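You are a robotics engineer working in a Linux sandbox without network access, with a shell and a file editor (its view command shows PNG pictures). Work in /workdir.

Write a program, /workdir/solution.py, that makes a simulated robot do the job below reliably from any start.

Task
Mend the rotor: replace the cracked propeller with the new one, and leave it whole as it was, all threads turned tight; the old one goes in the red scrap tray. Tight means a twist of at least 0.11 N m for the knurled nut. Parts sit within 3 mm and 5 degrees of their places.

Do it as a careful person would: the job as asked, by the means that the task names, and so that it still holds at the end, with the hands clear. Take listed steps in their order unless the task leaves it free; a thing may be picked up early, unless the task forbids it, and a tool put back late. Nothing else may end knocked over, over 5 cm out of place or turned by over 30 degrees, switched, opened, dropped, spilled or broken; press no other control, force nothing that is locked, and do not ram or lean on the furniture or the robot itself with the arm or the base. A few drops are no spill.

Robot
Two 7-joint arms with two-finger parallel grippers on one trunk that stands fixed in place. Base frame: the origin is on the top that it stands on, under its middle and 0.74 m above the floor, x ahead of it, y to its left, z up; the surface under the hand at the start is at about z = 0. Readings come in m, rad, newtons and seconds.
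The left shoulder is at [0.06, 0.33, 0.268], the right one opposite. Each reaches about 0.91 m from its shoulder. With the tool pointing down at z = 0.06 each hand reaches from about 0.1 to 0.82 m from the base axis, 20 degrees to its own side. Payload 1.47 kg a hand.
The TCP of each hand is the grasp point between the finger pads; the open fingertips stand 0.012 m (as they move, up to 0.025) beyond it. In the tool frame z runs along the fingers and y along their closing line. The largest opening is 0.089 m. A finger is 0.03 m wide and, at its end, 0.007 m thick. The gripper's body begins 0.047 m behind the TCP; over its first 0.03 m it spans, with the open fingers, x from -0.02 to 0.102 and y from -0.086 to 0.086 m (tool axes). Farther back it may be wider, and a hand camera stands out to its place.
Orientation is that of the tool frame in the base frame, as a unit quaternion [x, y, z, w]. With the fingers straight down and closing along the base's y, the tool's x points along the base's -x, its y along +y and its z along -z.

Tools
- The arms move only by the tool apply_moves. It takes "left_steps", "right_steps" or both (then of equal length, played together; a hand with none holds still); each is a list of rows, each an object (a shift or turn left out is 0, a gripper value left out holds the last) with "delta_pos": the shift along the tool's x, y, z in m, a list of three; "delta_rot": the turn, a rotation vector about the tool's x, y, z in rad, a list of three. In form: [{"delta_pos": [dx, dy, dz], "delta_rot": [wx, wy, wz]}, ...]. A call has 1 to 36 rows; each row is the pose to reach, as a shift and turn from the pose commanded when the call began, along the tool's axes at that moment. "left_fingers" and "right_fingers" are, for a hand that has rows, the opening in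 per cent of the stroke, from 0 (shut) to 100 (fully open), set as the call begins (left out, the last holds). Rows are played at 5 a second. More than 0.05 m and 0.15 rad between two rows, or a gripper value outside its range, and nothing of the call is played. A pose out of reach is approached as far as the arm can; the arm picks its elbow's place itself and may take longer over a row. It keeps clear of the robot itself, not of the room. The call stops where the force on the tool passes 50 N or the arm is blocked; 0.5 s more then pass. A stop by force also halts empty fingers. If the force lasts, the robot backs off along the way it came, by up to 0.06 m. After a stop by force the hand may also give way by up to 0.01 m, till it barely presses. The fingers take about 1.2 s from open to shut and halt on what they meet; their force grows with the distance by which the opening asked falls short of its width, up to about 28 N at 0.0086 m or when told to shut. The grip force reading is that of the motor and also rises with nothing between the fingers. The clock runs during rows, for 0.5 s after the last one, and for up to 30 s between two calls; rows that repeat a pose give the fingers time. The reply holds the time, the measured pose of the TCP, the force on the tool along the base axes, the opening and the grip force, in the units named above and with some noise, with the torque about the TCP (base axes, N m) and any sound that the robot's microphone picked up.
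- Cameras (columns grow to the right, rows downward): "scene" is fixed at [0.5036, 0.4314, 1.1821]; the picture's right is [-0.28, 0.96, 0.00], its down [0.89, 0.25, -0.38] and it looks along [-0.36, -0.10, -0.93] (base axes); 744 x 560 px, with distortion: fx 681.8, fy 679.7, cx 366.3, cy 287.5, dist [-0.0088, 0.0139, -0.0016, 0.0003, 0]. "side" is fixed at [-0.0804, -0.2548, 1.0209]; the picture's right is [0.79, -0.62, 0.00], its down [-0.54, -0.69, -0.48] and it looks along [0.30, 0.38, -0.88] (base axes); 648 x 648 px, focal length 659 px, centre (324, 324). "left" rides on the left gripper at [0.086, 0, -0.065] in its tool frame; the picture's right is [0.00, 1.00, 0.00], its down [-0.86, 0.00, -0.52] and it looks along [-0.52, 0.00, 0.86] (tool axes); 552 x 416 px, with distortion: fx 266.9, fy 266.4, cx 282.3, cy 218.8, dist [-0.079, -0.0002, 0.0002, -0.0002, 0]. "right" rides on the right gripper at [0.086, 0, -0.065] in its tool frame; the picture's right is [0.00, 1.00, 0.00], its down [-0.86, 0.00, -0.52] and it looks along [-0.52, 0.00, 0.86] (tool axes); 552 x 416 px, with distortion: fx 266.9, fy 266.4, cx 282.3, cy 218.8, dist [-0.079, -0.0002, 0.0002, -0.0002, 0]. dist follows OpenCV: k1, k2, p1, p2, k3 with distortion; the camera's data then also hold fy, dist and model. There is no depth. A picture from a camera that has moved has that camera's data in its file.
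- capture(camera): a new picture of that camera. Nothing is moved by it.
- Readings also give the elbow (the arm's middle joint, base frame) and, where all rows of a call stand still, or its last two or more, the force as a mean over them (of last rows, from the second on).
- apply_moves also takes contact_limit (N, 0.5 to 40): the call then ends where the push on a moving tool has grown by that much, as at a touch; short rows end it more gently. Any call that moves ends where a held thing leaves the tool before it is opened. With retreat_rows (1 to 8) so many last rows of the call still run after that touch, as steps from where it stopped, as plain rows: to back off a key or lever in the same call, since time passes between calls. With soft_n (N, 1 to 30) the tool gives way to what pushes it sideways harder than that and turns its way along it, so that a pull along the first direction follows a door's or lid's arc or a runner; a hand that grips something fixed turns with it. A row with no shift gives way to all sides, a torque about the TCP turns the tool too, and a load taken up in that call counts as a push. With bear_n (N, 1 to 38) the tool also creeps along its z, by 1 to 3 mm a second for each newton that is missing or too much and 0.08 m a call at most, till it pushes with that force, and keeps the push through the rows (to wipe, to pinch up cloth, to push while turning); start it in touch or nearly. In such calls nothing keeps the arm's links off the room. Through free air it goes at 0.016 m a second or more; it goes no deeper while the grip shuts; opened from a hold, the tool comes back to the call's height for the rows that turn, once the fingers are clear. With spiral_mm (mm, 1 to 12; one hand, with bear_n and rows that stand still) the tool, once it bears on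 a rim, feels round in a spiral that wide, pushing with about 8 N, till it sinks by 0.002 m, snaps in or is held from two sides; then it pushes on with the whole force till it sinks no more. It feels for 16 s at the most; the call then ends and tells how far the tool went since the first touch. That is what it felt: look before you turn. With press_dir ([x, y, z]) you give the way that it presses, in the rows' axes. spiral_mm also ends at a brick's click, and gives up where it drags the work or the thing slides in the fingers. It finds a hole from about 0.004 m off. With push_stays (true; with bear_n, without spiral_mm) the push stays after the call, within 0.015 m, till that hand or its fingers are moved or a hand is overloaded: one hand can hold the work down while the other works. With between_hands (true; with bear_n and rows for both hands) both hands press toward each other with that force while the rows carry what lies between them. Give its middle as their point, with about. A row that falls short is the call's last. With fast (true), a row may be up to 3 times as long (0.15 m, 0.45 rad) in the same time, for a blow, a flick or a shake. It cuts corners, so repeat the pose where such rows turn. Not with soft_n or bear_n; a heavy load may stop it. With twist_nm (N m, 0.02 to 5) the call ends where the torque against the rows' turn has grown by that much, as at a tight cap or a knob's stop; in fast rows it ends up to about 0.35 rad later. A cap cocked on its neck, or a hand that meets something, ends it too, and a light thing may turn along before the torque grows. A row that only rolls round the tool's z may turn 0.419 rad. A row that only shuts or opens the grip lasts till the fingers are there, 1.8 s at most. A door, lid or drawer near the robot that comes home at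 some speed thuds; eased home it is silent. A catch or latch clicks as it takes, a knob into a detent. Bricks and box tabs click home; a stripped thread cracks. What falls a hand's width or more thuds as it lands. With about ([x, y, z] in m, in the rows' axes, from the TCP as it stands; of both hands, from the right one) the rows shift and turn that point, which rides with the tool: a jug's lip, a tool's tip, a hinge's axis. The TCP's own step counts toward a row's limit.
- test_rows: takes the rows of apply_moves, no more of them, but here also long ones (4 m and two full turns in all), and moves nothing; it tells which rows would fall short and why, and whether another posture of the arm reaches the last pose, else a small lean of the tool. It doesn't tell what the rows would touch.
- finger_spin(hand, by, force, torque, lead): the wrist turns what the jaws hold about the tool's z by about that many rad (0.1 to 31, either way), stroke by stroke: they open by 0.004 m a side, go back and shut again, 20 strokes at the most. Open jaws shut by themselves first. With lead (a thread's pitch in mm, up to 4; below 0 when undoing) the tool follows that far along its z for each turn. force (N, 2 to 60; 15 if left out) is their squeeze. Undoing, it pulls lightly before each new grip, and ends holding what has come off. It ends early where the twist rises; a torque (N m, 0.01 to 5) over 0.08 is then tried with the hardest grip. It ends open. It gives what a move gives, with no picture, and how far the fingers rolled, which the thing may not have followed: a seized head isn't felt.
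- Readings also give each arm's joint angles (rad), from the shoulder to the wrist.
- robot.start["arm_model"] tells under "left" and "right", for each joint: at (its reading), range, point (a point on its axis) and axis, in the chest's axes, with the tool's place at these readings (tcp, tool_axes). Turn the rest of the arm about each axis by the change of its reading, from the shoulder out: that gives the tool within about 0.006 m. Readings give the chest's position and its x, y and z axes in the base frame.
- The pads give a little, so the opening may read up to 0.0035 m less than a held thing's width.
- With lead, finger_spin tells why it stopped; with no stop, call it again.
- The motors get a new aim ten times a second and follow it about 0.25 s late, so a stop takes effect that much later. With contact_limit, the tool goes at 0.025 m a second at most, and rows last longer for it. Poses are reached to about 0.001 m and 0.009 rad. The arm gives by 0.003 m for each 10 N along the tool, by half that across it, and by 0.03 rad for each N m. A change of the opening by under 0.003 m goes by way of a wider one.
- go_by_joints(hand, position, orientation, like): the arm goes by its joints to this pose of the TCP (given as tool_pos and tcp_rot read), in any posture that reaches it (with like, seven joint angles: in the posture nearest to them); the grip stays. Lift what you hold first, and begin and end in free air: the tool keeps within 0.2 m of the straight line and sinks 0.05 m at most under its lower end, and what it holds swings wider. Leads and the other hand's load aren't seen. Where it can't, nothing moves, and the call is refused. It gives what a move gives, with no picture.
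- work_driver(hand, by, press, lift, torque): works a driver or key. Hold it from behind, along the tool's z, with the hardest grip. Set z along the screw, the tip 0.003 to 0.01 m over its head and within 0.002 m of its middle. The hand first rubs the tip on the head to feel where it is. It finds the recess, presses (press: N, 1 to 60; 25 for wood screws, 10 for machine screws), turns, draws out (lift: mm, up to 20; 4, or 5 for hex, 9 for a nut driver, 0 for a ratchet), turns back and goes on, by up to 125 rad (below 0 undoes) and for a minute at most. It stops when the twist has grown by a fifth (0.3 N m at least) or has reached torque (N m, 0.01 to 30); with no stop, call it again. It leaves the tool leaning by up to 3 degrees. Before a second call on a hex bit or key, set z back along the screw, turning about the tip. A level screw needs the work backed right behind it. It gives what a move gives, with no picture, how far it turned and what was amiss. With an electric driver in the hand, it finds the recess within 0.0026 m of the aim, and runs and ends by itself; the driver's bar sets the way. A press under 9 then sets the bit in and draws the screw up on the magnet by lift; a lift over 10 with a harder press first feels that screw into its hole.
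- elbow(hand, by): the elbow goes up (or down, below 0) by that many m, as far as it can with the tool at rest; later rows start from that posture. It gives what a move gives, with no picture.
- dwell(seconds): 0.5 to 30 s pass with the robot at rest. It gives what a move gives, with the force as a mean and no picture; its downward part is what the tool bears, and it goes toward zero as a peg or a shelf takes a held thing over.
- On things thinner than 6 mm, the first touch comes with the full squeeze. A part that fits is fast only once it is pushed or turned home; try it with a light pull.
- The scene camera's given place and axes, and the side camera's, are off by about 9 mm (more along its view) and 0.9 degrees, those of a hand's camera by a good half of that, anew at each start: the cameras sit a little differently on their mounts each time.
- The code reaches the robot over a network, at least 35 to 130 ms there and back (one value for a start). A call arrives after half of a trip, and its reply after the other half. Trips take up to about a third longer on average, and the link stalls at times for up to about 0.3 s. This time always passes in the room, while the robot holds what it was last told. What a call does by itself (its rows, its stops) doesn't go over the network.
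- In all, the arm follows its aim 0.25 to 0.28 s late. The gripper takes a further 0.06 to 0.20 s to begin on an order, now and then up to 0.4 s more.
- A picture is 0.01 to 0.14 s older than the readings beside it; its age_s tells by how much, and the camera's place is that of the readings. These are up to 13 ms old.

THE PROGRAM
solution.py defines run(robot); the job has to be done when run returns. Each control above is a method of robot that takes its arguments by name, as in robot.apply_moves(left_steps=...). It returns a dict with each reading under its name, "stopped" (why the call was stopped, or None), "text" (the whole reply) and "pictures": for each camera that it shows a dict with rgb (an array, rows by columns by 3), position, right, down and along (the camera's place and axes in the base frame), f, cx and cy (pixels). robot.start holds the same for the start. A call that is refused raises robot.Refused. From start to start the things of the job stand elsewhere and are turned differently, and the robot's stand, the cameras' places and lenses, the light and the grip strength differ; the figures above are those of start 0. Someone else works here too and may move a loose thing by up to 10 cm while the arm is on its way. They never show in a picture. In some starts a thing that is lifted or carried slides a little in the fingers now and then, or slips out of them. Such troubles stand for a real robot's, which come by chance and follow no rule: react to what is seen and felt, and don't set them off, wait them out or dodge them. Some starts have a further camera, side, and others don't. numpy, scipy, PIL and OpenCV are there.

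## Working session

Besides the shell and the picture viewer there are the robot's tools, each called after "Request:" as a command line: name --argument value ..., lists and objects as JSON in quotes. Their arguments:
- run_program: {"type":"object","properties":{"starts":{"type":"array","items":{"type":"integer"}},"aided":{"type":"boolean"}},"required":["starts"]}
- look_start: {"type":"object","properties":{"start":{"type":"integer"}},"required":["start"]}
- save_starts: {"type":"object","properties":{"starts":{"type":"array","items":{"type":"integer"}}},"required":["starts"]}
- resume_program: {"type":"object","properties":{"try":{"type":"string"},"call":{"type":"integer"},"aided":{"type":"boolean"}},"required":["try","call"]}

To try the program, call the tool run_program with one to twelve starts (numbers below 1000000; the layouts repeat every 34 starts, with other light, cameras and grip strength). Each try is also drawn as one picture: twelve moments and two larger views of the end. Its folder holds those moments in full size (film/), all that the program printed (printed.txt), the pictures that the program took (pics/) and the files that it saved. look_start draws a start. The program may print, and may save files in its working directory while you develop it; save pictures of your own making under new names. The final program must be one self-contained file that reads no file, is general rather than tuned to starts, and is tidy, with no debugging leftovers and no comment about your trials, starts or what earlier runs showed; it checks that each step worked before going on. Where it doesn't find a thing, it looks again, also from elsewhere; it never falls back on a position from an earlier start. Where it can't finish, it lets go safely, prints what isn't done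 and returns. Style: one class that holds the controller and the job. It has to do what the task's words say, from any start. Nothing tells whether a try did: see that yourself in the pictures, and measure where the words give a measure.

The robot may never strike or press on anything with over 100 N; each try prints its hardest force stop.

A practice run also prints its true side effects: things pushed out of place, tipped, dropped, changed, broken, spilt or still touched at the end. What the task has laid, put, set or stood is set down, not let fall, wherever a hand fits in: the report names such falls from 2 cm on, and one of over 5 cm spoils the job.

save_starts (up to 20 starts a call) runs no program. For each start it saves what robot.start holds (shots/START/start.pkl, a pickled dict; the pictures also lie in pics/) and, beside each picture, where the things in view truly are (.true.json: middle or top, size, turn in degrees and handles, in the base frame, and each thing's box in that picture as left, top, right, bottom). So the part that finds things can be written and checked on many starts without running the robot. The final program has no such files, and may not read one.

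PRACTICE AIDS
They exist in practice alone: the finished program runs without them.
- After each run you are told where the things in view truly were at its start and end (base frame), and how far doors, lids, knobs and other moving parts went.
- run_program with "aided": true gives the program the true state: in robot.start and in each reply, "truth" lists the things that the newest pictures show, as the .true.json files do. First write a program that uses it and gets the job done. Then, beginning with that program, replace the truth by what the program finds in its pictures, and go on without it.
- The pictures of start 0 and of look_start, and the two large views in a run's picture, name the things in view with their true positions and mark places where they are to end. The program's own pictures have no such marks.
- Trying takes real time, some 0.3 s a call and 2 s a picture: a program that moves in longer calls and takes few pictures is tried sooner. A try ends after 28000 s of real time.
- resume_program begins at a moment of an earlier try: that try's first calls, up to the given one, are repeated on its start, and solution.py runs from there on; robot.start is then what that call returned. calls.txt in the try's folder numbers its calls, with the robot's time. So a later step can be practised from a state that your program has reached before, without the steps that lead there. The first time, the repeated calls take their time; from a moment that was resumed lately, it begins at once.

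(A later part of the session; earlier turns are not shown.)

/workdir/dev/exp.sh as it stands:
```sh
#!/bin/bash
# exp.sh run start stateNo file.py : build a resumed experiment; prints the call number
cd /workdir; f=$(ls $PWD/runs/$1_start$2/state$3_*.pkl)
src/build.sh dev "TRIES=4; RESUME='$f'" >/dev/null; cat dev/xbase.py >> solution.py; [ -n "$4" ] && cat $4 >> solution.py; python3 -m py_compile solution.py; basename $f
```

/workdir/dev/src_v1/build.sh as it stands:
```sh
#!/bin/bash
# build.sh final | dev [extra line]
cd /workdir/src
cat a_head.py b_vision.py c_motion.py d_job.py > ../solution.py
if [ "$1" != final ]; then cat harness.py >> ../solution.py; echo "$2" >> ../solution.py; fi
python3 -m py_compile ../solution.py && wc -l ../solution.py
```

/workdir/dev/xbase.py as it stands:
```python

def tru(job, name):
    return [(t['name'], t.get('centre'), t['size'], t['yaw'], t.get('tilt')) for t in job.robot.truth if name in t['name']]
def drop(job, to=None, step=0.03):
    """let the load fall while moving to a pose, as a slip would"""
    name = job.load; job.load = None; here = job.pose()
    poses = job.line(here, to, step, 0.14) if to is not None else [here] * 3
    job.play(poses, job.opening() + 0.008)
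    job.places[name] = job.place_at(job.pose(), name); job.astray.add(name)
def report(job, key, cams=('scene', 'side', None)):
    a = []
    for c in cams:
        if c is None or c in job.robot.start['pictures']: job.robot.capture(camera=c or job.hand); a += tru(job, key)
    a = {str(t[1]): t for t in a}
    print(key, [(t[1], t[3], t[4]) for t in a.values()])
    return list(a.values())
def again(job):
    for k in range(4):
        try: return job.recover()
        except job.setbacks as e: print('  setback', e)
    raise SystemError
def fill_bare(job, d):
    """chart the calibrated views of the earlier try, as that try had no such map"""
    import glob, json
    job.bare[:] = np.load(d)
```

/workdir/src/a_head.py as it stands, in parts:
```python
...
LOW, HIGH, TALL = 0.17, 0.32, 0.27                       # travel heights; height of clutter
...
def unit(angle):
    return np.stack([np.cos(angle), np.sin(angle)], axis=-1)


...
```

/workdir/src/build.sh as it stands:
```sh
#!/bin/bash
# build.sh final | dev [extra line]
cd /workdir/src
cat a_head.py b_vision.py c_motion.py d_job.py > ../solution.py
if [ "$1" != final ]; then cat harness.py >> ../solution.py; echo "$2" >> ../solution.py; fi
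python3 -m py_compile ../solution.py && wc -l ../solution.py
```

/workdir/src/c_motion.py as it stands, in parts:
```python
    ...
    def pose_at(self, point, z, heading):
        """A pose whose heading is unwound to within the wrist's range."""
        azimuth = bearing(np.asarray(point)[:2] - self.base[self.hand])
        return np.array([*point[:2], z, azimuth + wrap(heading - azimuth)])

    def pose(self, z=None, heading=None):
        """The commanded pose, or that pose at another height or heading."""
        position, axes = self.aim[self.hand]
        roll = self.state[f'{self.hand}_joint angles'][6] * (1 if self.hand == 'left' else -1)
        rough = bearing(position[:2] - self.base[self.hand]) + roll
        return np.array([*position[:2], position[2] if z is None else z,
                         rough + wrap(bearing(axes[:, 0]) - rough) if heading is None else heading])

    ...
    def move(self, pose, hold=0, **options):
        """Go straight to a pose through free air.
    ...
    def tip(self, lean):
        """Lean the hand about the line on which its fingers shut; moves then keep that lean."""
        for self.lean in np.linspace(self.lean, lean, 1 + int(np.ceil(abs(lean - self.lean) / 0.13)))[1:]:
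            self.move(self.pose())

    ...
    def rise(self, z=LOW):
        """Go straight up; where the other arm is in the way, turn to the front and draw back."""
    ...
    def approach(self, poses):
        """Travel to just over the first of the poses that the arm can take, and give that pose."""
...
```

View /tmp/a.png

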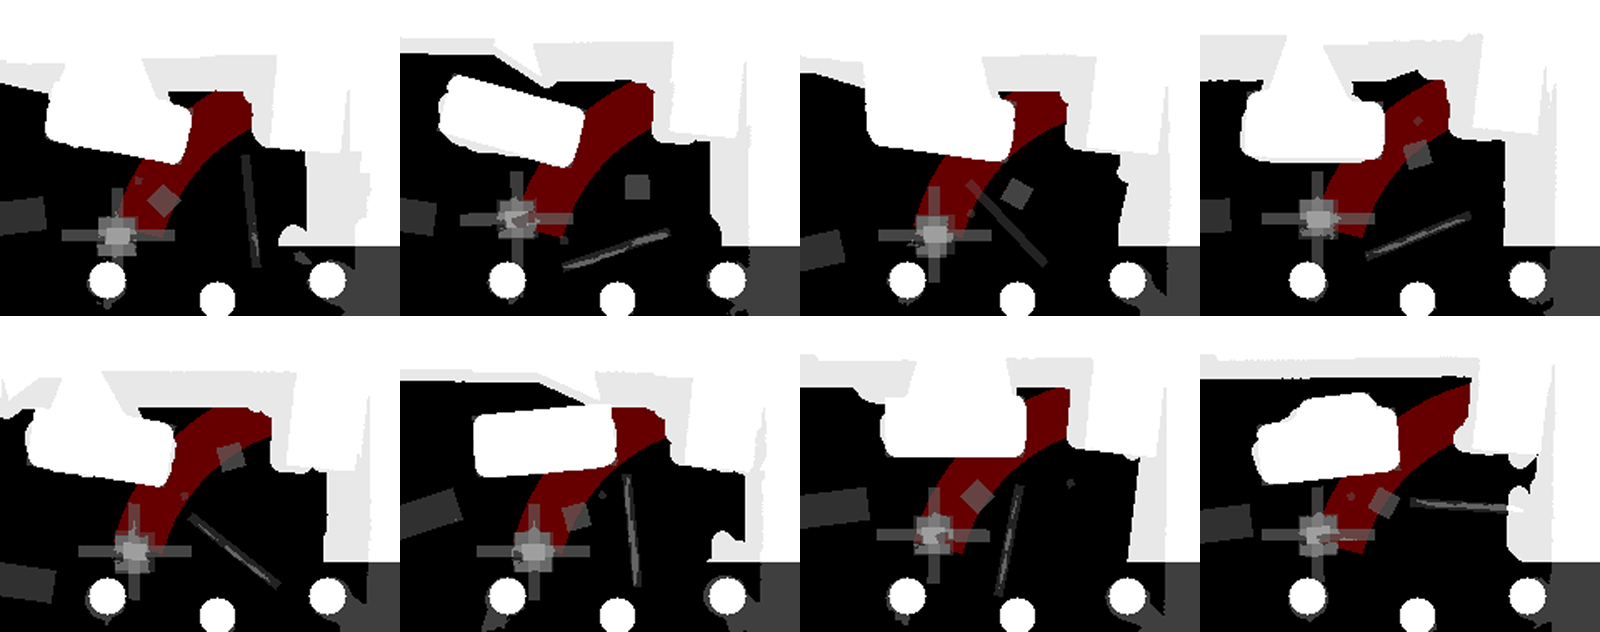

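```bash
cd /workdir; cat > dev/x2.py <<'E'
def EXPERIMENT(job):
    base = job.base['right']
    for r, az, turns in ((0.40, 0.75, (0, 0.8, 1.6, -0.8, -1.2)), (0.46, 0.8, (0, 0.8, 1.6, -0.8))):
        for turn in turns:
            try:
                job.approach([job.pose_at(base + r * unit(az), LOW, az + turn)])
                job.tip(1.05); job.move(job.pose(0.1), contact_limit=5); ok = 'ok'
            except RuntimeError as e: ok = str(e) + job.state['text'][-160:]
            print(r, turn, ok, round(job.lean, 2), np.round(job.state['right_joint angles'], 2), np.round(job.state['right_elbow'], 2))
    job.rise(); job.tip(0.0)
E
dev/exp.sh 040 8 07 dev/x2.py
```

```text
state07_213.pkl
```

Request:
resume_program --try "040_start8" --call 213

```text
start 8: the program ran to its end; ended at 597 s after 195 calls; force stops 0; side effects: none; picture: runs/047_start8/film.png
truly, at the start (base frame, m): new propeller middle [0.243, -0.012, 0.007], turned -175.0 degrees; clamp plate middle [0.245, 0.3, 0.059], turned -90.0 degrees; spinner middle [0.245, 0.3, 0.091], turned -90.0 degrees; cracked propeller middle [0.245, 0.3, 0.049], turned -90.0 degrees; red scrap tray top [0.281, 0.692, 0.004], turned -103.0 degrees; rotor leaflet middle [0.552, 0.308, 0.133], turned -79.0 degrees
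truly, at the end (base frame, m): new propeller middle [0.243, -0.012, 0.007], turned -175.0 degrees; clamp plate middle [0.245, 0.3, 0.059], turned -90.0 degrees; knurled nut middle [0.181, 0.08, 0.01], turned -109.0 degrees; knurled nut middle [0.301, 0.079, 0.01], turned -19.0 degrees; spinner middle [0.359, 0.16, 0.028], turned -120.0 degrees; cracked propeller middle [0.245, 0.3, 0.049], turned -90.0 degrees; red scrap tray top [0.281, 0.692, 0.004], turned -103.0 degrees; rotor leaflet middle [0.552, 0.308, 0.133], turned -79.0 degrees; notepad middle [0.64, -0.27, 0.004], turned -96.0 degrees; scrap tray middle [0.281, 0.692, 0.015], turned -103.0 degrees
0.4 0 ok 1.05 [ 0.79  0.48 -0.04  2.99 -0.   -1.38  0.01] [ 0.19 -0.2   0.51]
0.4 0.8 the arm was stopped on its way, [0.0, 0.0, 1.0]]
stops so far: 1
stopped in row 1 (right hand): the arm was blocked (forearm on something outside); the commanded pose is now the measured one 0.7 [ 0.95 -0.35 -0.36  2.69  0.81  0.54 -1.62] [ 0.04 -0.38  0.56]
0.4 1.6 ok 1.05 [ 0.6   0.4  -0.32  2.16  0.98  1.47 -2.67] [ 0.2  -0.25  0.52]
0.4 -0.8 ok 1.05 [ 0.04  0.04  1.11  2.69 -1.67  0.98  2.64] [ 0.09 -0.28  0.56]
0.4 -1.2 ok 1.05 [ 0.58  0.24  0.66  2.45 -1.3   1.29  2.64] [ 0.13 -0.24  0.54]
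0.46 0 ok 1.05 [ 1.03  0.48 -0.24  2.82 -0.04 -1.19  0.12] [ 0.16 -0.18  0.5 ]
0.46 0.8 ok 1.05 [ 0.37  0.15  0.1   2.52  1.69  0.9  -2.6 ] [ 0.15 -0.29  0.55]
0.46 1.6 ok 1.05 [ 0.1   0.53  0.32  1.98  0.8   1.31 -2.47] [ 0.25 -0.29  0.5 ]
0.46 -0.8 ok 1.05 [ 0.42  0.2   0.72  2.52 -1.74  1.03  2.57] [ 0.13 -0.26  0.55]
calls 408 sim 597 real 144 cpu 10
```

```bash
cd /workdir; wc -l src/*.py; cat src/build.sh; cat src/a_head.py; cat src/harness.py
```

```text
  111 src/a_head.py
  257 src/b_vision.py
  352 src/c_motion.py
  614 src/d_job.py
   87 src/harness.py
 1421 total
#!/bin/bash
# build.sh final | dev [extra line]
cd /workdir/src
cat a_head.py b_vision.py c_motion.py d_job.py > ../solution.py
if [ "$1" != final ]; then cat harness.py >> ../solution.py; echo "$2" >> ../solution.py; fi
python3 -m py_compile ../solution.py && wc -l ../solution.py
"""Replace the cracked propeller of a rotor and lay the old one in the scrap tray.

A place is (x, y, yaw) in the base frame. The hands always point straight down, so a pose
is (x, y, z, heading), the heading being the way from the TCP to the hand's camera.
"""
from contextlib import suppress
from itertools import permutations, product
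from types import SimpleNamespace as Record

import cv2
import numpy as np
from scipy.optimize import least_squares
from scipy.spatial.transform import Rotation

# grip: TCP height over the part's underside; span: its width between the fingers;
# gape: the opening that goes round it; turn: heading less yaw (None for a round part);
# seat: height of its underside on the rotor; waist: height of its outline's middle.
PROPELLER = Record(length=0.34, width=0.028, height=0.013, colour='slim', waist=0.007,
                   grip=0.0267, span=0.026, gape=0.044, turn=0.0, seat=0.042, approaches=(np.pi / 2, -np.pi / 2))
PLATE = Record(length=0.064, width=0.024, height=0.008, colour='blue', waist=0.004,
               grip=0.0217, span=0.064, gape=0.08, turn=np.pi / 2, seat=0.055, approaches=(0.0,))
NUT = Record(length=0.022, width=0.022, height=0.019, colour='slim', waist=0.011,
             grip=0.033, span=0.022, gape=0.04, turn=None, seat=0.0635)
SPINNER = Record(length=0.074, width=0.074, height=0.055, colour='yellow', waist=0.016,
                 grip=0.066, span=0.024, gape=0.054, turn=None, seat=0.064, approaches=(0.09,))
TRAY = Record(length=0.37, width=0.1, height=0.03, colour='red', waist=0.015,
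              turn=0.0, floor=0.004, wall=0.004)
NEW, OLD, NUTS = 'new propeller', 'cracked propeller', ('first nut', 'second nut')
PARTS = {NEW: PROPELLER, OLD: PROPELLER, 'plate': PLATE, NUTS[0]: NUT, NUTS[1]: NUT,
         'spinner': SPINNER, 'tray': TRAY}

STUD_OFFSET, STUD_TOP, PIN_TOP = 0.022, 0.0703, 0.0745
CABLE = (0.29, 0.036, 0.045)                             # length, width, height, across the blades
ROTOR_SHAPE = ((0.12, 0.12, 0.02), (0.34, 0.036, 0.056), (0.07, 0.05, 0.09))
NUT_GRIP = 0.102                                         # TCP height that clears the centre pin
NUT_GAPE = 0.0303                                        # opening that clears the other nut
THREAD = 6 * 2 * np.pi                                   # from a nut's first bite to its seat
TIGHT = (0.16, 0.16, 0.16, 0.145, 0.13)                  # N m to try; 0.11 is asked for
FLOORS = 0.015 * np.arange(6)                            # heights on which a fallen part may lie
SLIDE = 0.014                                            # how far a load can slide down unlost

MAST = np.zeros(2)                                       # where the trunk stands on the bench
ARM = 0.65                                               # from the shoulder to the wrist
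EYE_AHEAD, EYE_ABOVE = 0.086, 0.065                      # from the TCP to the hand's camera
STROKE = 0.089                                           # widest opening
LOW, HIGH, TALL = 0.17, 0.32, 0.27                       # travel heights; height of clutter
MAP_MIDDLE, MAP_REACH, MAP_CELL = np.array([0.3, 0.0]), 1.0, 0.005
PARKED = (0.5, -0.6, -1.6, 1.5, 0.0, 1.3, 0.0)           # joints: leaning away behind the bench
UPRIGHT = (0.9, -0.3, 0.0, 0.9, 0.0, 0.7, 0.0)           # joints: straight up over its own base
TRIES = 8


def unit(angle):
    return np.stack([np.cos(angle), np.sin(angle)], axis=-1)


def bearing(vector):
    return np.arctan2(vector[..., 1], vector[..., 0])


def wrap(angle, period=2 * np.pi):
    return (angle + period / 2) % period - period / 2


def distance(a, b):
    return np.linalg.norm(np.asarray(a)[..., :2] - np.asarray(b)[..., :2], axis=-1)


def apart(a, b):
    """How far apart two poses are, a turn counting as a shift of the hand's rim."""
    return np.linalg.norm((a - b) * [1, 1, 1, 0.15], axis=-1)


def shifted(place, along, across=0.0):
    """The place moved along and across its own yaw."""
    return np.array([*(place[:2] + along * unit(place[2]) + across * unit(place[2] + np.pi / 2)),
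                     place[2]])


def within(points, place, length, width):
    """Which points lie in the rectangle at the place."""
    offset = points - place[:2]
    return ((np.abs(offset @ unit(place[2])) <= length / 2)
            & (np.abs(offset @ unit(place[2] + np.pi / 2)) <= width / 2))


def grid(middle, reach, cell):
    """Points of a square grid, indexed by x and then by y."""
    steps = np.arange(-round(reach / cell), round(reach / cell) + 1) * cell
    return np.stack(np.meshgrid(middle[0] + steps, middle[1] + steps, indexing='ij'), axis=-1)


def disc(radius, cell):
    return (distance(grid((0, 0), radius, cell), (0, 0)) <= radius + cell / 4).astype(np.uint8)


def ring(radius, cell):
    return disc(radius, cell) & (distance(grid((0, 0), radius, cell), (0, 0)) > 0.87 * radius)


def on_map(layer, points):
    """The values of a map of the bench at points."""
    cells = np.clip(np.rint((points - MAP_MIDDLE + MAP_REACH) / MAP_CELL).astype(int), 0, len(layer) - 1)
    return layer[cells[..., 0], cells[..., 1]]


def pointing_down(heading, lean=0.0):
    """The tool's axes; a lean raises the side on which the camera is."""
    return Rotation.from_euler('ZYX', [heading, -lean, np.pi]).as_matrix()




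# ---- development harness (not part of the final program)
import json as _json, time as _time, traceback as _tb, pickle as _pickle
np.set_printoptions(precision=4, suppress=True, linewidth=250)
_LOG = open('log.txt', 'w', buffering=1)
def _log(*a): print(*a, file=_LOG)
def _f(v):
    if isinstance(v, np.ndarray): return np.array2string(v, threshold=12).replace('\n', '') if v.size <= 12 else f'<{v.shape}>'
    if isinstance(v, float): return f'{v:.4f}'
    if isinstance(v, (list, tuple)): return '[' + ','.join(_f(x) for x in v[:6]) + ']'
    if isinstance(v, Record): return getattr(v, 'camera', None) or getattr(v, 'colour', '')
    if callable(v): return getattr(v, '__name__', 'fn')
    if isinstance(v, dict): return str(list(v))
    return str(v)
class _Proxy:
    def __init__(s, r):
        s._r = r; s.start = r.start; s.Refused = r.Refused; s.n = 0; s.truth = r.start.get('truth', []); s.t = 0; s.known = []
    def __getattr__(s, name):
        fn = getattr(s._r, name)
        def call(**kw):
            s.n += 1
            try: r = fn(**kw)
            except s.Refused as e:
                _log(f'#{s.n} {name} REFUSED {e}'); raise
            h = kw.get('hand') or ('left' if 'left_steps' in kw else 'right')
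            ex = [l[:260] for l in r['text'].split('\n') if not l.startswith(('left_', 'right_', 'chest', 't:', 'hardest', 'stops so', 'left joints allow', 'right joints allow'))]
            ex = [l.replace('the force on the tool changed by as much as was asked; the commanded pose now lies on the row\'s line, as far along as the tool got', 'touch').replace('the commanded pose is now the measured one', 'c=m').replace('stopped in ', '').replace(' (right hand)', '').replace('the right tool went since the first touch', 'went') for l in ex]
            o = {k.replace('right_fingers', 'f').replace('left_fingers', 'f').replace('contact_limit', 'cl'): round(v, 2) if isinstance(v, float) else v for k, v in kw.items() if not k.endswith('steps') and k not in ('hand', 'orientation', 'like', 'position')}
            if name == 'capture':
                s.truth = r.get('truth', [])
                _log(f'#{s.n} capture {kw["camera"]}')
                now = [(t['name'], str(t.get('centre') or t.get('top')), t.get('yaw'), t.get('tilt')) for t in s.truth]
                new = [x for x in now if x not in s.known]; s.known = [x for x in s.known if x[0] not in [y[0] for y in new] or x[0] == 'knurled nut'][-30:] + new
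                if new: _log('   T', *[' '.join(map(str, x)) + ';' for x in new])
            elif name == 'test_rows':
                if 'every row is in reach' not in r['text']: _log(f'#{s.n} test_rows', ex[:2])
            else:
                s.t = r['t']; R = Rotation.from_quat(r[h + '_tcp_rot']).as_matrix()
                _log(f'#{s.n} t={r["t"]:.0f} {name[:5].replace('apply', '')}{h[0].upper()} n={len(kw.get(h + "_steps", []))}', o or '', r[h + '_tool_pos'], f'psi {np.degrees(bearing(R[:, 0])):.1f}', 'F', r[h + '_wrist_force'], 'Mz', r[h + '_moment'][2], 'op', r[h + '_opening'], ex or '', 'q', *[f'{a:.2f}' for a in r[h + '_joint angles'][:4]], 'E', *[f'{a:.2f}' for a in r[h + '_elbow']])
            return r
        return call
def _trace(cls, names):
    for name in names:
        def make(fn, name):
            def wrapped(self, *a, **k):
                if name in _ENTER: _log(f'>> {name}', *[_f(x) for x in a])
                try: r = fn(self, *a, **k)
                except Exception as e:
                    if not getattr(e, 'told', 0):
                        e.told = 1; _log(f'!! {name}: {type(e).__name__} {e}')
                    raise
                if name not in _ENTER and not (name in ('spot', 'spot_rotor') and r[0] < 0.4): _log(f'   = {name}', *[_f(x) for x in a], '->', _f(r))
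                if name == 'calibrate': _log('   mount', self.mount[self.hand] * 1000)
                return r
            return wrapped
        if hasattr(cls, name): setattr(cls, name, make(getattr(cls, name), name))
_ENTER = 'survey gauge_rotor make_room take_off gauge_studs scrap fit screw_on pick_up park use unscrew lift_off start_thread draw_out grasp lower tighten grope retrieve stand_up tip_over set_down recover'.split()
_trace(RotorRepair, _ENTER + 'measure spot spot_rotor calibrate sight_load squeeze search free_places reach_nut hole_pair'.split())
_persist = RotorRepair.persist
def _saving(self, step, *a):
    r = _persist(self, step, *a)
    d = {k: v for k, v in self.__dict__.items() if k not in ('robot', 'cells', 'state', 'setbacks')}
    d['start'] = {k: v for k, v in self.robot.start.items() if k != 'pictures'}; d['cams'] = list(self.robot.start['pictures'])
    d.pop('steps', 0); d['_state'] = {k: v for k, v in self.state.items() if k != 'pictures'}
    d['empty'] = {z: np.packbits(e) for z, e in self.empty.items()}
    self.robot.k = getattr(self.robot, '__dict__').get('k', 0) + 1
    _pickle.dump(d, open(f'state{self.robot.k:02d}_{self.robot.n}.pkl', 'wb'))
    if self.robot.k >= STOP_AFTER: raise SystemError('stop')
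    return r
RotorRepair.persist = _saving
STOP_AFTER = 99
RESUME = EXPERIMENT = None
def run(robot):
    p = _Proxy(robot); t = _time.time(); c = _time.process_time()
    try:
        if RESUME:
            d = _pickle.load(open(RESUME, 'rb')); k, p.n = map(int, RESUME.split('state')[-1][:-4].split('_')); p.k = k
            p.start = dict(d.pop('start'), pictures=dict.fromkeys(d.pop('cams')))
            job = RotorRepair(p); shape = job.cells.shape[:2]
            d['empty'] = {z: np.unpackbits(e)[:shape[0] * shape[1]].reshape(shape).astype(bool) for z, e in d['empty'].items()}
            job.__dict__.update(d); job.state = d['_state']; steps = job.steps()[k:]; job.steps = lambda: steps
            EXPERIMENT(job) if EXPERIMENT else job.run()
        else: RotorRepair(p).run()
    except SystemError: pass
    except Exception: print(_tb.format_exc()[-700:]); _log(_tb.format_exc())
    print(f'calls {p.n} sim {p.t:.0f} real {_time.time() - t:.0f} cpu {_time.process_time() - c:.0f}')
```

```bash
cd /workdir; cat src/b_vision.py
```

```text
class RotorRepair:
    """Sees, moves one arm at a time and does the job."""

    def __init__(self, robot):
        self.robot = robot
        self.setbacks = (RuntimeError, robot.Refused)
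        self.state = robot.start
        self.base = {hand: np.array(robot.start['arm_model'][hand]['point'][0][:2])
                     for hand in ('left', 'right')}
        self.aim = {hand: self.measured(hand) for hand in self.base}    # commanded TCP frames
        self.trust = dict.fromkeys(self.base, 10)        # how many readings each aim is worth
        self.mount = {}                                  # corrections of the hand cameras
        self.home = {}                                   # joints to come back to from a rest
        self.hand = 'right'                              # the hand at work
        self.lean = 0.0                                  # how far it is tipped from straight down
        self.fitter = self.helper = None                 # the hand that mends, and the other
        self.inner = None                                # the arm that stands nearer the rotor
        self.rotor = None                                # its place; the yaw runs along the studs
        self.front = None                                # heading from the robot across the blades
        self.places = {}                                 # what lies on the bench, by name
        self.mounted = {OLD, 'plate', *NUTS, 'spinner'}  # what sits on the rotor
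        self.astray = set()                              # what has fallen or could not be gripped
        self.misses = []                                 # grips that were tried on such a part
        self.rotor_grips = {}                            # the pose in which each part came off
        self.hub_offset = 0.0                            # how far off its middle a hub is gripped
        self.load = None                                 # name of what the hand holds
        self.lift = 0.0                                  # TCP height over the load's underside
        self.ahead = 0.0                                 # how far the load's middle is from the TCP
        self.turned = dict.fromkeys(NUTS, 0.0)           # how far each nut has been screwed on
        self.sounds = []
        self.cells = grid(MAP_MIDDLE, MAP_REACH, MAP_CELL)
        self.empty = {z: np.zeros(self.cells.shape[:2], bool) for z in (0.0, 0.06, 0.12)}

    # Pictures

    def look(self, camera=None):
        camera = camera or self.hand
        view = self.develop(camera, self.robot.capture(camera=camera)['pictures'][camera])
        self.chart(view)
        return view

    @staticmethod
    def develop(camera, picture):
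        """Split a picture into colour layers, taking the blue bench as the reference colour."""
        red, green, blue = cv2.split(np.log(cv2.GaussianBlur(
            picture['rgb'].astype(np.float32), (0, 0), 0.7) + 6))
        cool, lime, light = blue - red, green - (red + blue) / 2, (red + green + blue) / 3
        samples = np.stack([cool, lime, light], axis=-1)[::3, ::3][light[::3, ::3] > np.log(50)]
        bench = [np.percentile(samples[:, 0], 88)]
        for _ in range(5):
            bench = np.median(samples[np.abs(samples[:, 0] - bench[0]) < 0.1], axis=0)
        cool, lime, light = cool - bench[0], lime - bench[1], light - bench[2]
        layers = {'light': light,
                  'solid': np.clip(np.abs(cool) / 0.14 - 0.5, 0, 1),
                  'yellow': (cool < -1.1) & (lime > -0.2 * cool),
                  'red': (cool < -0.75) & (lime < 0.2 * cool),
                  'blue': cool > 0.4}
        ground = (np.abs(cool) < 0.12) & (np.abs(lime) < 0.06) & (light > -0.9) | layers['red']
        ground = cv2.morphologyEx(ground.astype(np.uint8), cv2.MORPH_OPEN, np.ones((3, 3)))
        _, patches, sizes, _ = cv2.connectedComponentsWithStats(ground)
        layers['ground'] = ground & (sizes[patches, cv2.CC_STAT_AREA] > 1500)
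        return Record(camera=camera, position=np.array(picture['position']),
                      axes=np.array([picture['right'], picture['down'], picture['along']]),
                      focal=np.array([picture['f'], picture.get('fy', picture['f'])]),
                      centre=np.array([picture['cx'], picture['cy']]),
                      lens=picture.get('dist', np.zeros(5)),
                      layers={name: layer.astype(np.float32) for name, layer in layers.items()})

    def project(self, view, points, z, mount=None):
        """Pixels of the points (x, y) at height z; what is out of sight lands off the picture."""
        mount = self.mount.get(view.camera, np.zeros(6)) if mount is None else mount
        points = np.concatenate([points, np.full_like(points[..., :1], z)], axis=-1)
        rays = ((points - view.position) @ view.axes.T - mount[:3]) \
            @ Rotation.from_rotvec(mount[3:]).as_matrix()
        x, y = np.moveaxis(rays[..., :2] / np.maximum(rays[..., 2:], 1e-3), -1, 0)
        k1, k2, p1, p2, k3 = view.lens
        square = x * x + y * y
        gain = 1 + square * (k1 + square * (k2 + square * k3))
        bent = np.stack([x * gain + 2 * p1 * x * y + p2 * (square + 2 * x * x),
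                         y * gain + 2 * p2 * x * y + p1 * (square + 2 * y * y)], axis=-1)
        return np.where(square[..., None] < 2.6, bent * view.focal + view.centre, -99)

    def from_above(self, view, layer, points, z, unseen=0.0):
        """A layer as it looks on a grid of points at height z."""
        pixels = self.project(view, points, z).astype(np.float32)
        return cv2.remap(view.layers[layer], pixels, None, cv2.INTER_LINEAR, borderValue=unseen)

    def agreed(self, views, layer, points, z):
        """A layer as the views agree on it: solid where all show that, a colour as many do."""
        seen = np.array([self.from_above(view, layer, points, z, np.nan) for view in views])
        if layer == 'solid':
            return np.nan_to_num(seen, nan=1.0).min(axis=0)
        return np.nansum(seen, axis=0) / np.isfinite(seen).sum(axis=0, dtype=np.float32).clip(1)

    def spot(self, views, name, middle, reach, floor=0.0):
        """A score of up to 1 for the likeliest place of a thing on that floor, and that place."""
        part = PARTS[name]
        if part is NUT:
            return self.spot_nut(views, name, middle, reach)
        cell = min(part.width / 6, 0.005)
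        points = grid(middle, reach + part.length / 2 + 0.03, cell)
        solid, yellow, red, blue = (self.agreed(views, layer, points, floor + part.waist)
                                    for layer in ('solid', 'yellow', 'red', 'blue'))
        if name in self.astray:                          # it may lie in the tray or against other things
            solid *= 1 - red
        slim = cv2.morphologyEx(solid, cv2.MORPH_TOPHAT, disc(0.025, cell)) * (1 - yellow) * (1 - blue)
        if name in self.astray:
            solid *= 1 - 0.8 * self.near_known(points, name)
        layers = cv2.merge([{'slim': slim, 'yellow': yellow, 'red': red, 'blue': blue}[part.colour],
                            red if part is TRAY else solid, red])
        boxes = [(round((part.width + more) / cell) | 1, round((part.length + more) / cell) | 1)
                 for more in (-0.3 * part.width, 0.016, 0.044)]
        areas, half = np.prod(boxes, axis=1), len(points) // 2
        best = (0.0, None)
        for yaw in [0.0] if part.turn is None else np.arange(0, np.pi, 0.017 / part.length):
            turn = cv2.getRotationMatrix2D((half, half), -np.degrees(yaw), 1)
            turned = cv2.warpAffine(layers, turn, points.shape[:2])
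            body, gap, rim = (cv2.boxFilter(turned, -1, box, normalize=False) for box in boxes)
            score = body[..., 0] / areas[0] - 0.7 * (rim - gap)[..., 1] / (areas[2] - areas[1])
            score *= distance(points, middle) < reach
            if part is PROPELLER:
                score *= (body[..., 2] > 0.05 * areas[0]) == (name == OLD)
            peak = np.unravel_index(np.argmax(score), score.shape)
            if score[peak] > best[0]:
                place = shifted(np.array([*middle[:2], yaw]), *(cell * (np.array(peak) - half)))
                best = (float(score[peak]), place)
        return best

    def spot_nut(self, views, name, middle, reach):
        """A nut is a small blob that two views or more show and that is no part of a long or known thing."""
        cell = 0.002
        points = grid(middle, reach + 0.03, cell)
        bars = [np.uint8(within(grid((0, 0), 0.04, cell), np.array([0, 0, yaw]), 0.08, 0.01))
                for yaw in np.arange(12) * np.pi / 12]
        solids = [self.agreed([view], 'solid', points, NUT.waist) * (1 - self.agreed([view], 'red', points, NUT.waist))
                  for view in views]
        small = sum(np.min([cv2.morphologyEx(solid, cv2.MORPH_TOPHAT, bar) for bar in bars], axis=0)
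                    for solid in solids)
        solid, rim = np.min(solids, axis=0), ring(0.024, cell)
        score = cv2.blur(solid * np.minimum(small / 2, 1), (7, 7)) - 0.4 * cv2.filter2D(solid, -1, rim / rim.sum())
        score *= (1 - self.near_known(points, name, OLD, NEW)) * (distance(points, middle) < reach)
        if NEW in self.places:
            score[within(points, self.places[NEW], 0.09, 0.04)] = 0
        for miss in self.misses:
            score[distance(points, miss) < 0.02] *= 0.9
        peak = np.unravel_index(np.argmax(score), score.shape)
        return float(score[peak]), np.array([*points[peak], self.front])

    def near_known(self, points, *without):
        """Which points lie on or just beside a known thing other than those."""
        return on_map(cv2.dilate(np.float32(self.heights(*without) > 0), disc(MAP_CELL, MAP_CELL)), points)

    def outline(self, view, part, guess, floor):
        """The exact place of a coloured part near the guess, if all of it shows."""
        cell = min(part.length / 160, 0.001)
        points = grid(guess, part.length / 2 + 0.04, cell)
        mask = self.from_above(view, part.colour, points, floor + part.waist) > 0.5
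        mask = (mask & within(points, guess, part.length + 0.07, part.width + 0.05)).astype(np.uint8)
        cv2.fillPoly(mask, cv2.findContours(mask, cv2.RETR_EXTERNAL, cv2.CHAIN_APPROX_SIMPLE)[0], 1)
        mask = cv2.morphologyEx(mask, cv2.MORPH_OPEN, disc(0.022 if part is SPINNER else 0.003, cell))
        if part is TRAY:                                 # its ends alone: a load hides the middle
            mask[within(points, guess, part.length / 2, 1)] = 0
        if not mask.any():
            return None
        inside = points[mask > 0]
        middle, sides, angle = cv2.minAreaRect((inside - guess[:2]).astype(np.float32))
        if not (0.9 * part.length < max(sides) < 1.1 * part.length + 0.025
                and 0.8 * part.width < min(sides) < 1.1 * part.width + 0.03):
            return None
        if part.turn is None:
            return np.array([*inside.mean(axis=0), guess[2]])
        yaw = np.radians(angle) + (sides[0] < sides[1]) * np.pi / 2
        return np.array([*(guess[:2] + middle), guess[2] + wrap(yaw - guess[2], np.pi)])

    def holes(self, view, middle, reach, z):
        """Small dark holes in a face at height z, as (depth of shade, point), darkest first."""
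        cell = 0.0004
        points = grid(middle, reach + 0.01, cell)
        light = cv2.GaussianBlur(self.from_above(view, 'light', points, z), (0, 0), 0.0008 / cell)
        shade = (cv2.erode(light, ring(0.008, cell)) - light) * (distance(points, middle) < reach + 0.004)
        found = []
        while shade.max() > 0.15 and len(found) < 12:
            peak = np.unravel_index(np.argmax(shade), shade.shape)
            near = distance(points, points[peak]) < 0.007
            found.append((float(shade[peak]), points[near & (shade > 0.4 * shade[peak])].mean(axis=0)))
            shade[near] = 0
        return found

    def hole_pair(self, view, guess, z, slack):
        """The two holes a stud spacing apart that lie near the guess, in order along its yaw."""
        best = (0.0, None)
        for (shade, first), (other, second) in permutations(self.holes(view, guess, STUD_OFFSET + slack, z), 2):
            score = min(shade, other) * (1 - ((distance(first, second) - 2 * STUD_OFFSET) / 0.007) ** 2)
            if score > best[0] and abs(wrap(bearing(second - first) - guess[2])) < 0.25:
                best = (score, np.array([first, second]))
        return best[1]

    def measure(self, view, name, guess, floor=0.0, slack=0.02):
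        """The exact place of a part whose underside is at that floor, or None."""
        part = PARTS[name]
        if part is PROPELLER:
            pair = self.hole_pair(view, guess, floor + part.height, slack)
            if pair is None:
                return None
            return np.array([*pair.mean(axis=0), guess[2] + wrap(bearing(pair[1] - pair[0]) - guess[2])])
        if part is NUT:
            holes = self.holes(view, guess, slack, floor + part.height)
            return np.array([*holes[0][1], guess[2]]) if holes else None
        return self.outline(view, part, guess, floor)

    def spot_rotor(self, view):
        """The rotor by its yellow spinner and the red bands on the cracked blades, and a score."""
        z = SPINNER.seat + SPINNER.waist
        dome, cell = disc(SPINNER.length / 2 - 0.003, MAP_CELL), 0.002
        yellow = self.from_above(view, 'yellow', self.cells, z)
        score = cv2.filter2D(yellow, -1, dome / dome.sum()) - cv2.blur(yellow, (41, 41))
        peak = np.unravel_index(np.argmax(score), score.shape)
        points = grid(self.cells[peak], 0.09, cell)
        bands = points[(self.from_above(view, 'red', points, PROPELLER.seat + 0.008) > 0.5)
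                       & (distance(points, self.cells[peak]) < 0.085)]
        if len(bands) < 20:
            return 0.0, None
        spread = np.exp(2j * bearing(bands - self.cells[peak])).mean()
        return float(score[peak]), np.array([*self.cells[peak], np.angle(spread) / 2])

    def calibrate(self, find, guess, z, offsets, heights, noise):
        """Fit the hand camera's mount and a thing's place to its marks as seen from several poses.

        The marks lie at height z, at the offsets along the thing's yaw; find(view) gives them.
        """
        heading, sightings = self.pose()[3], []
        for height, turn in zip(heights, (-0.9, 0.9, 0.0, -1.0, 1.0)):
            poses = [np.array([*guess[:2], height, heading + turn * share]) for share in (1, 0.6, 0.3)]
            pose = next((pose for pose in poses if self.clearance(pose) > 0 and self.possible([pose])), None)
            if pose is not None:
                self.move(pose, hold=2)
                view = self.look()
                marks = find(view)
                if marks is not None:
                    sightings.append((view, self.project(view, marks, z)))

        def misses(values):
            marks = np.array([shifted(values[6:], offset)[:2] for offset in offsets])
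            return np.ravel([(self.project(view, marks, z, values[:6]) - seen) / noise
                             for view, seen in sightings])

        while len(sightings) > 2:
            fit = least_squares(lambda values: np.concatenate(
                [misses(values), values[:3] / 0.004, values[3:6] / 0.008, values[8:] - guess[2]]),
                np.concatenate([np.zeros(6), guess]), x_scale=0.01).x
            worst = np.abs(misses(fit)).reshape(len(sightings), -1).max(axis=1)
            if worst.max() < 6:
                self.mount[self.hand] = fit[:6]
                return fit[6:]
            del sightings[np.argmax(worst)]
        raise RuntimeError('too few clear views to check the hand camera by')
```

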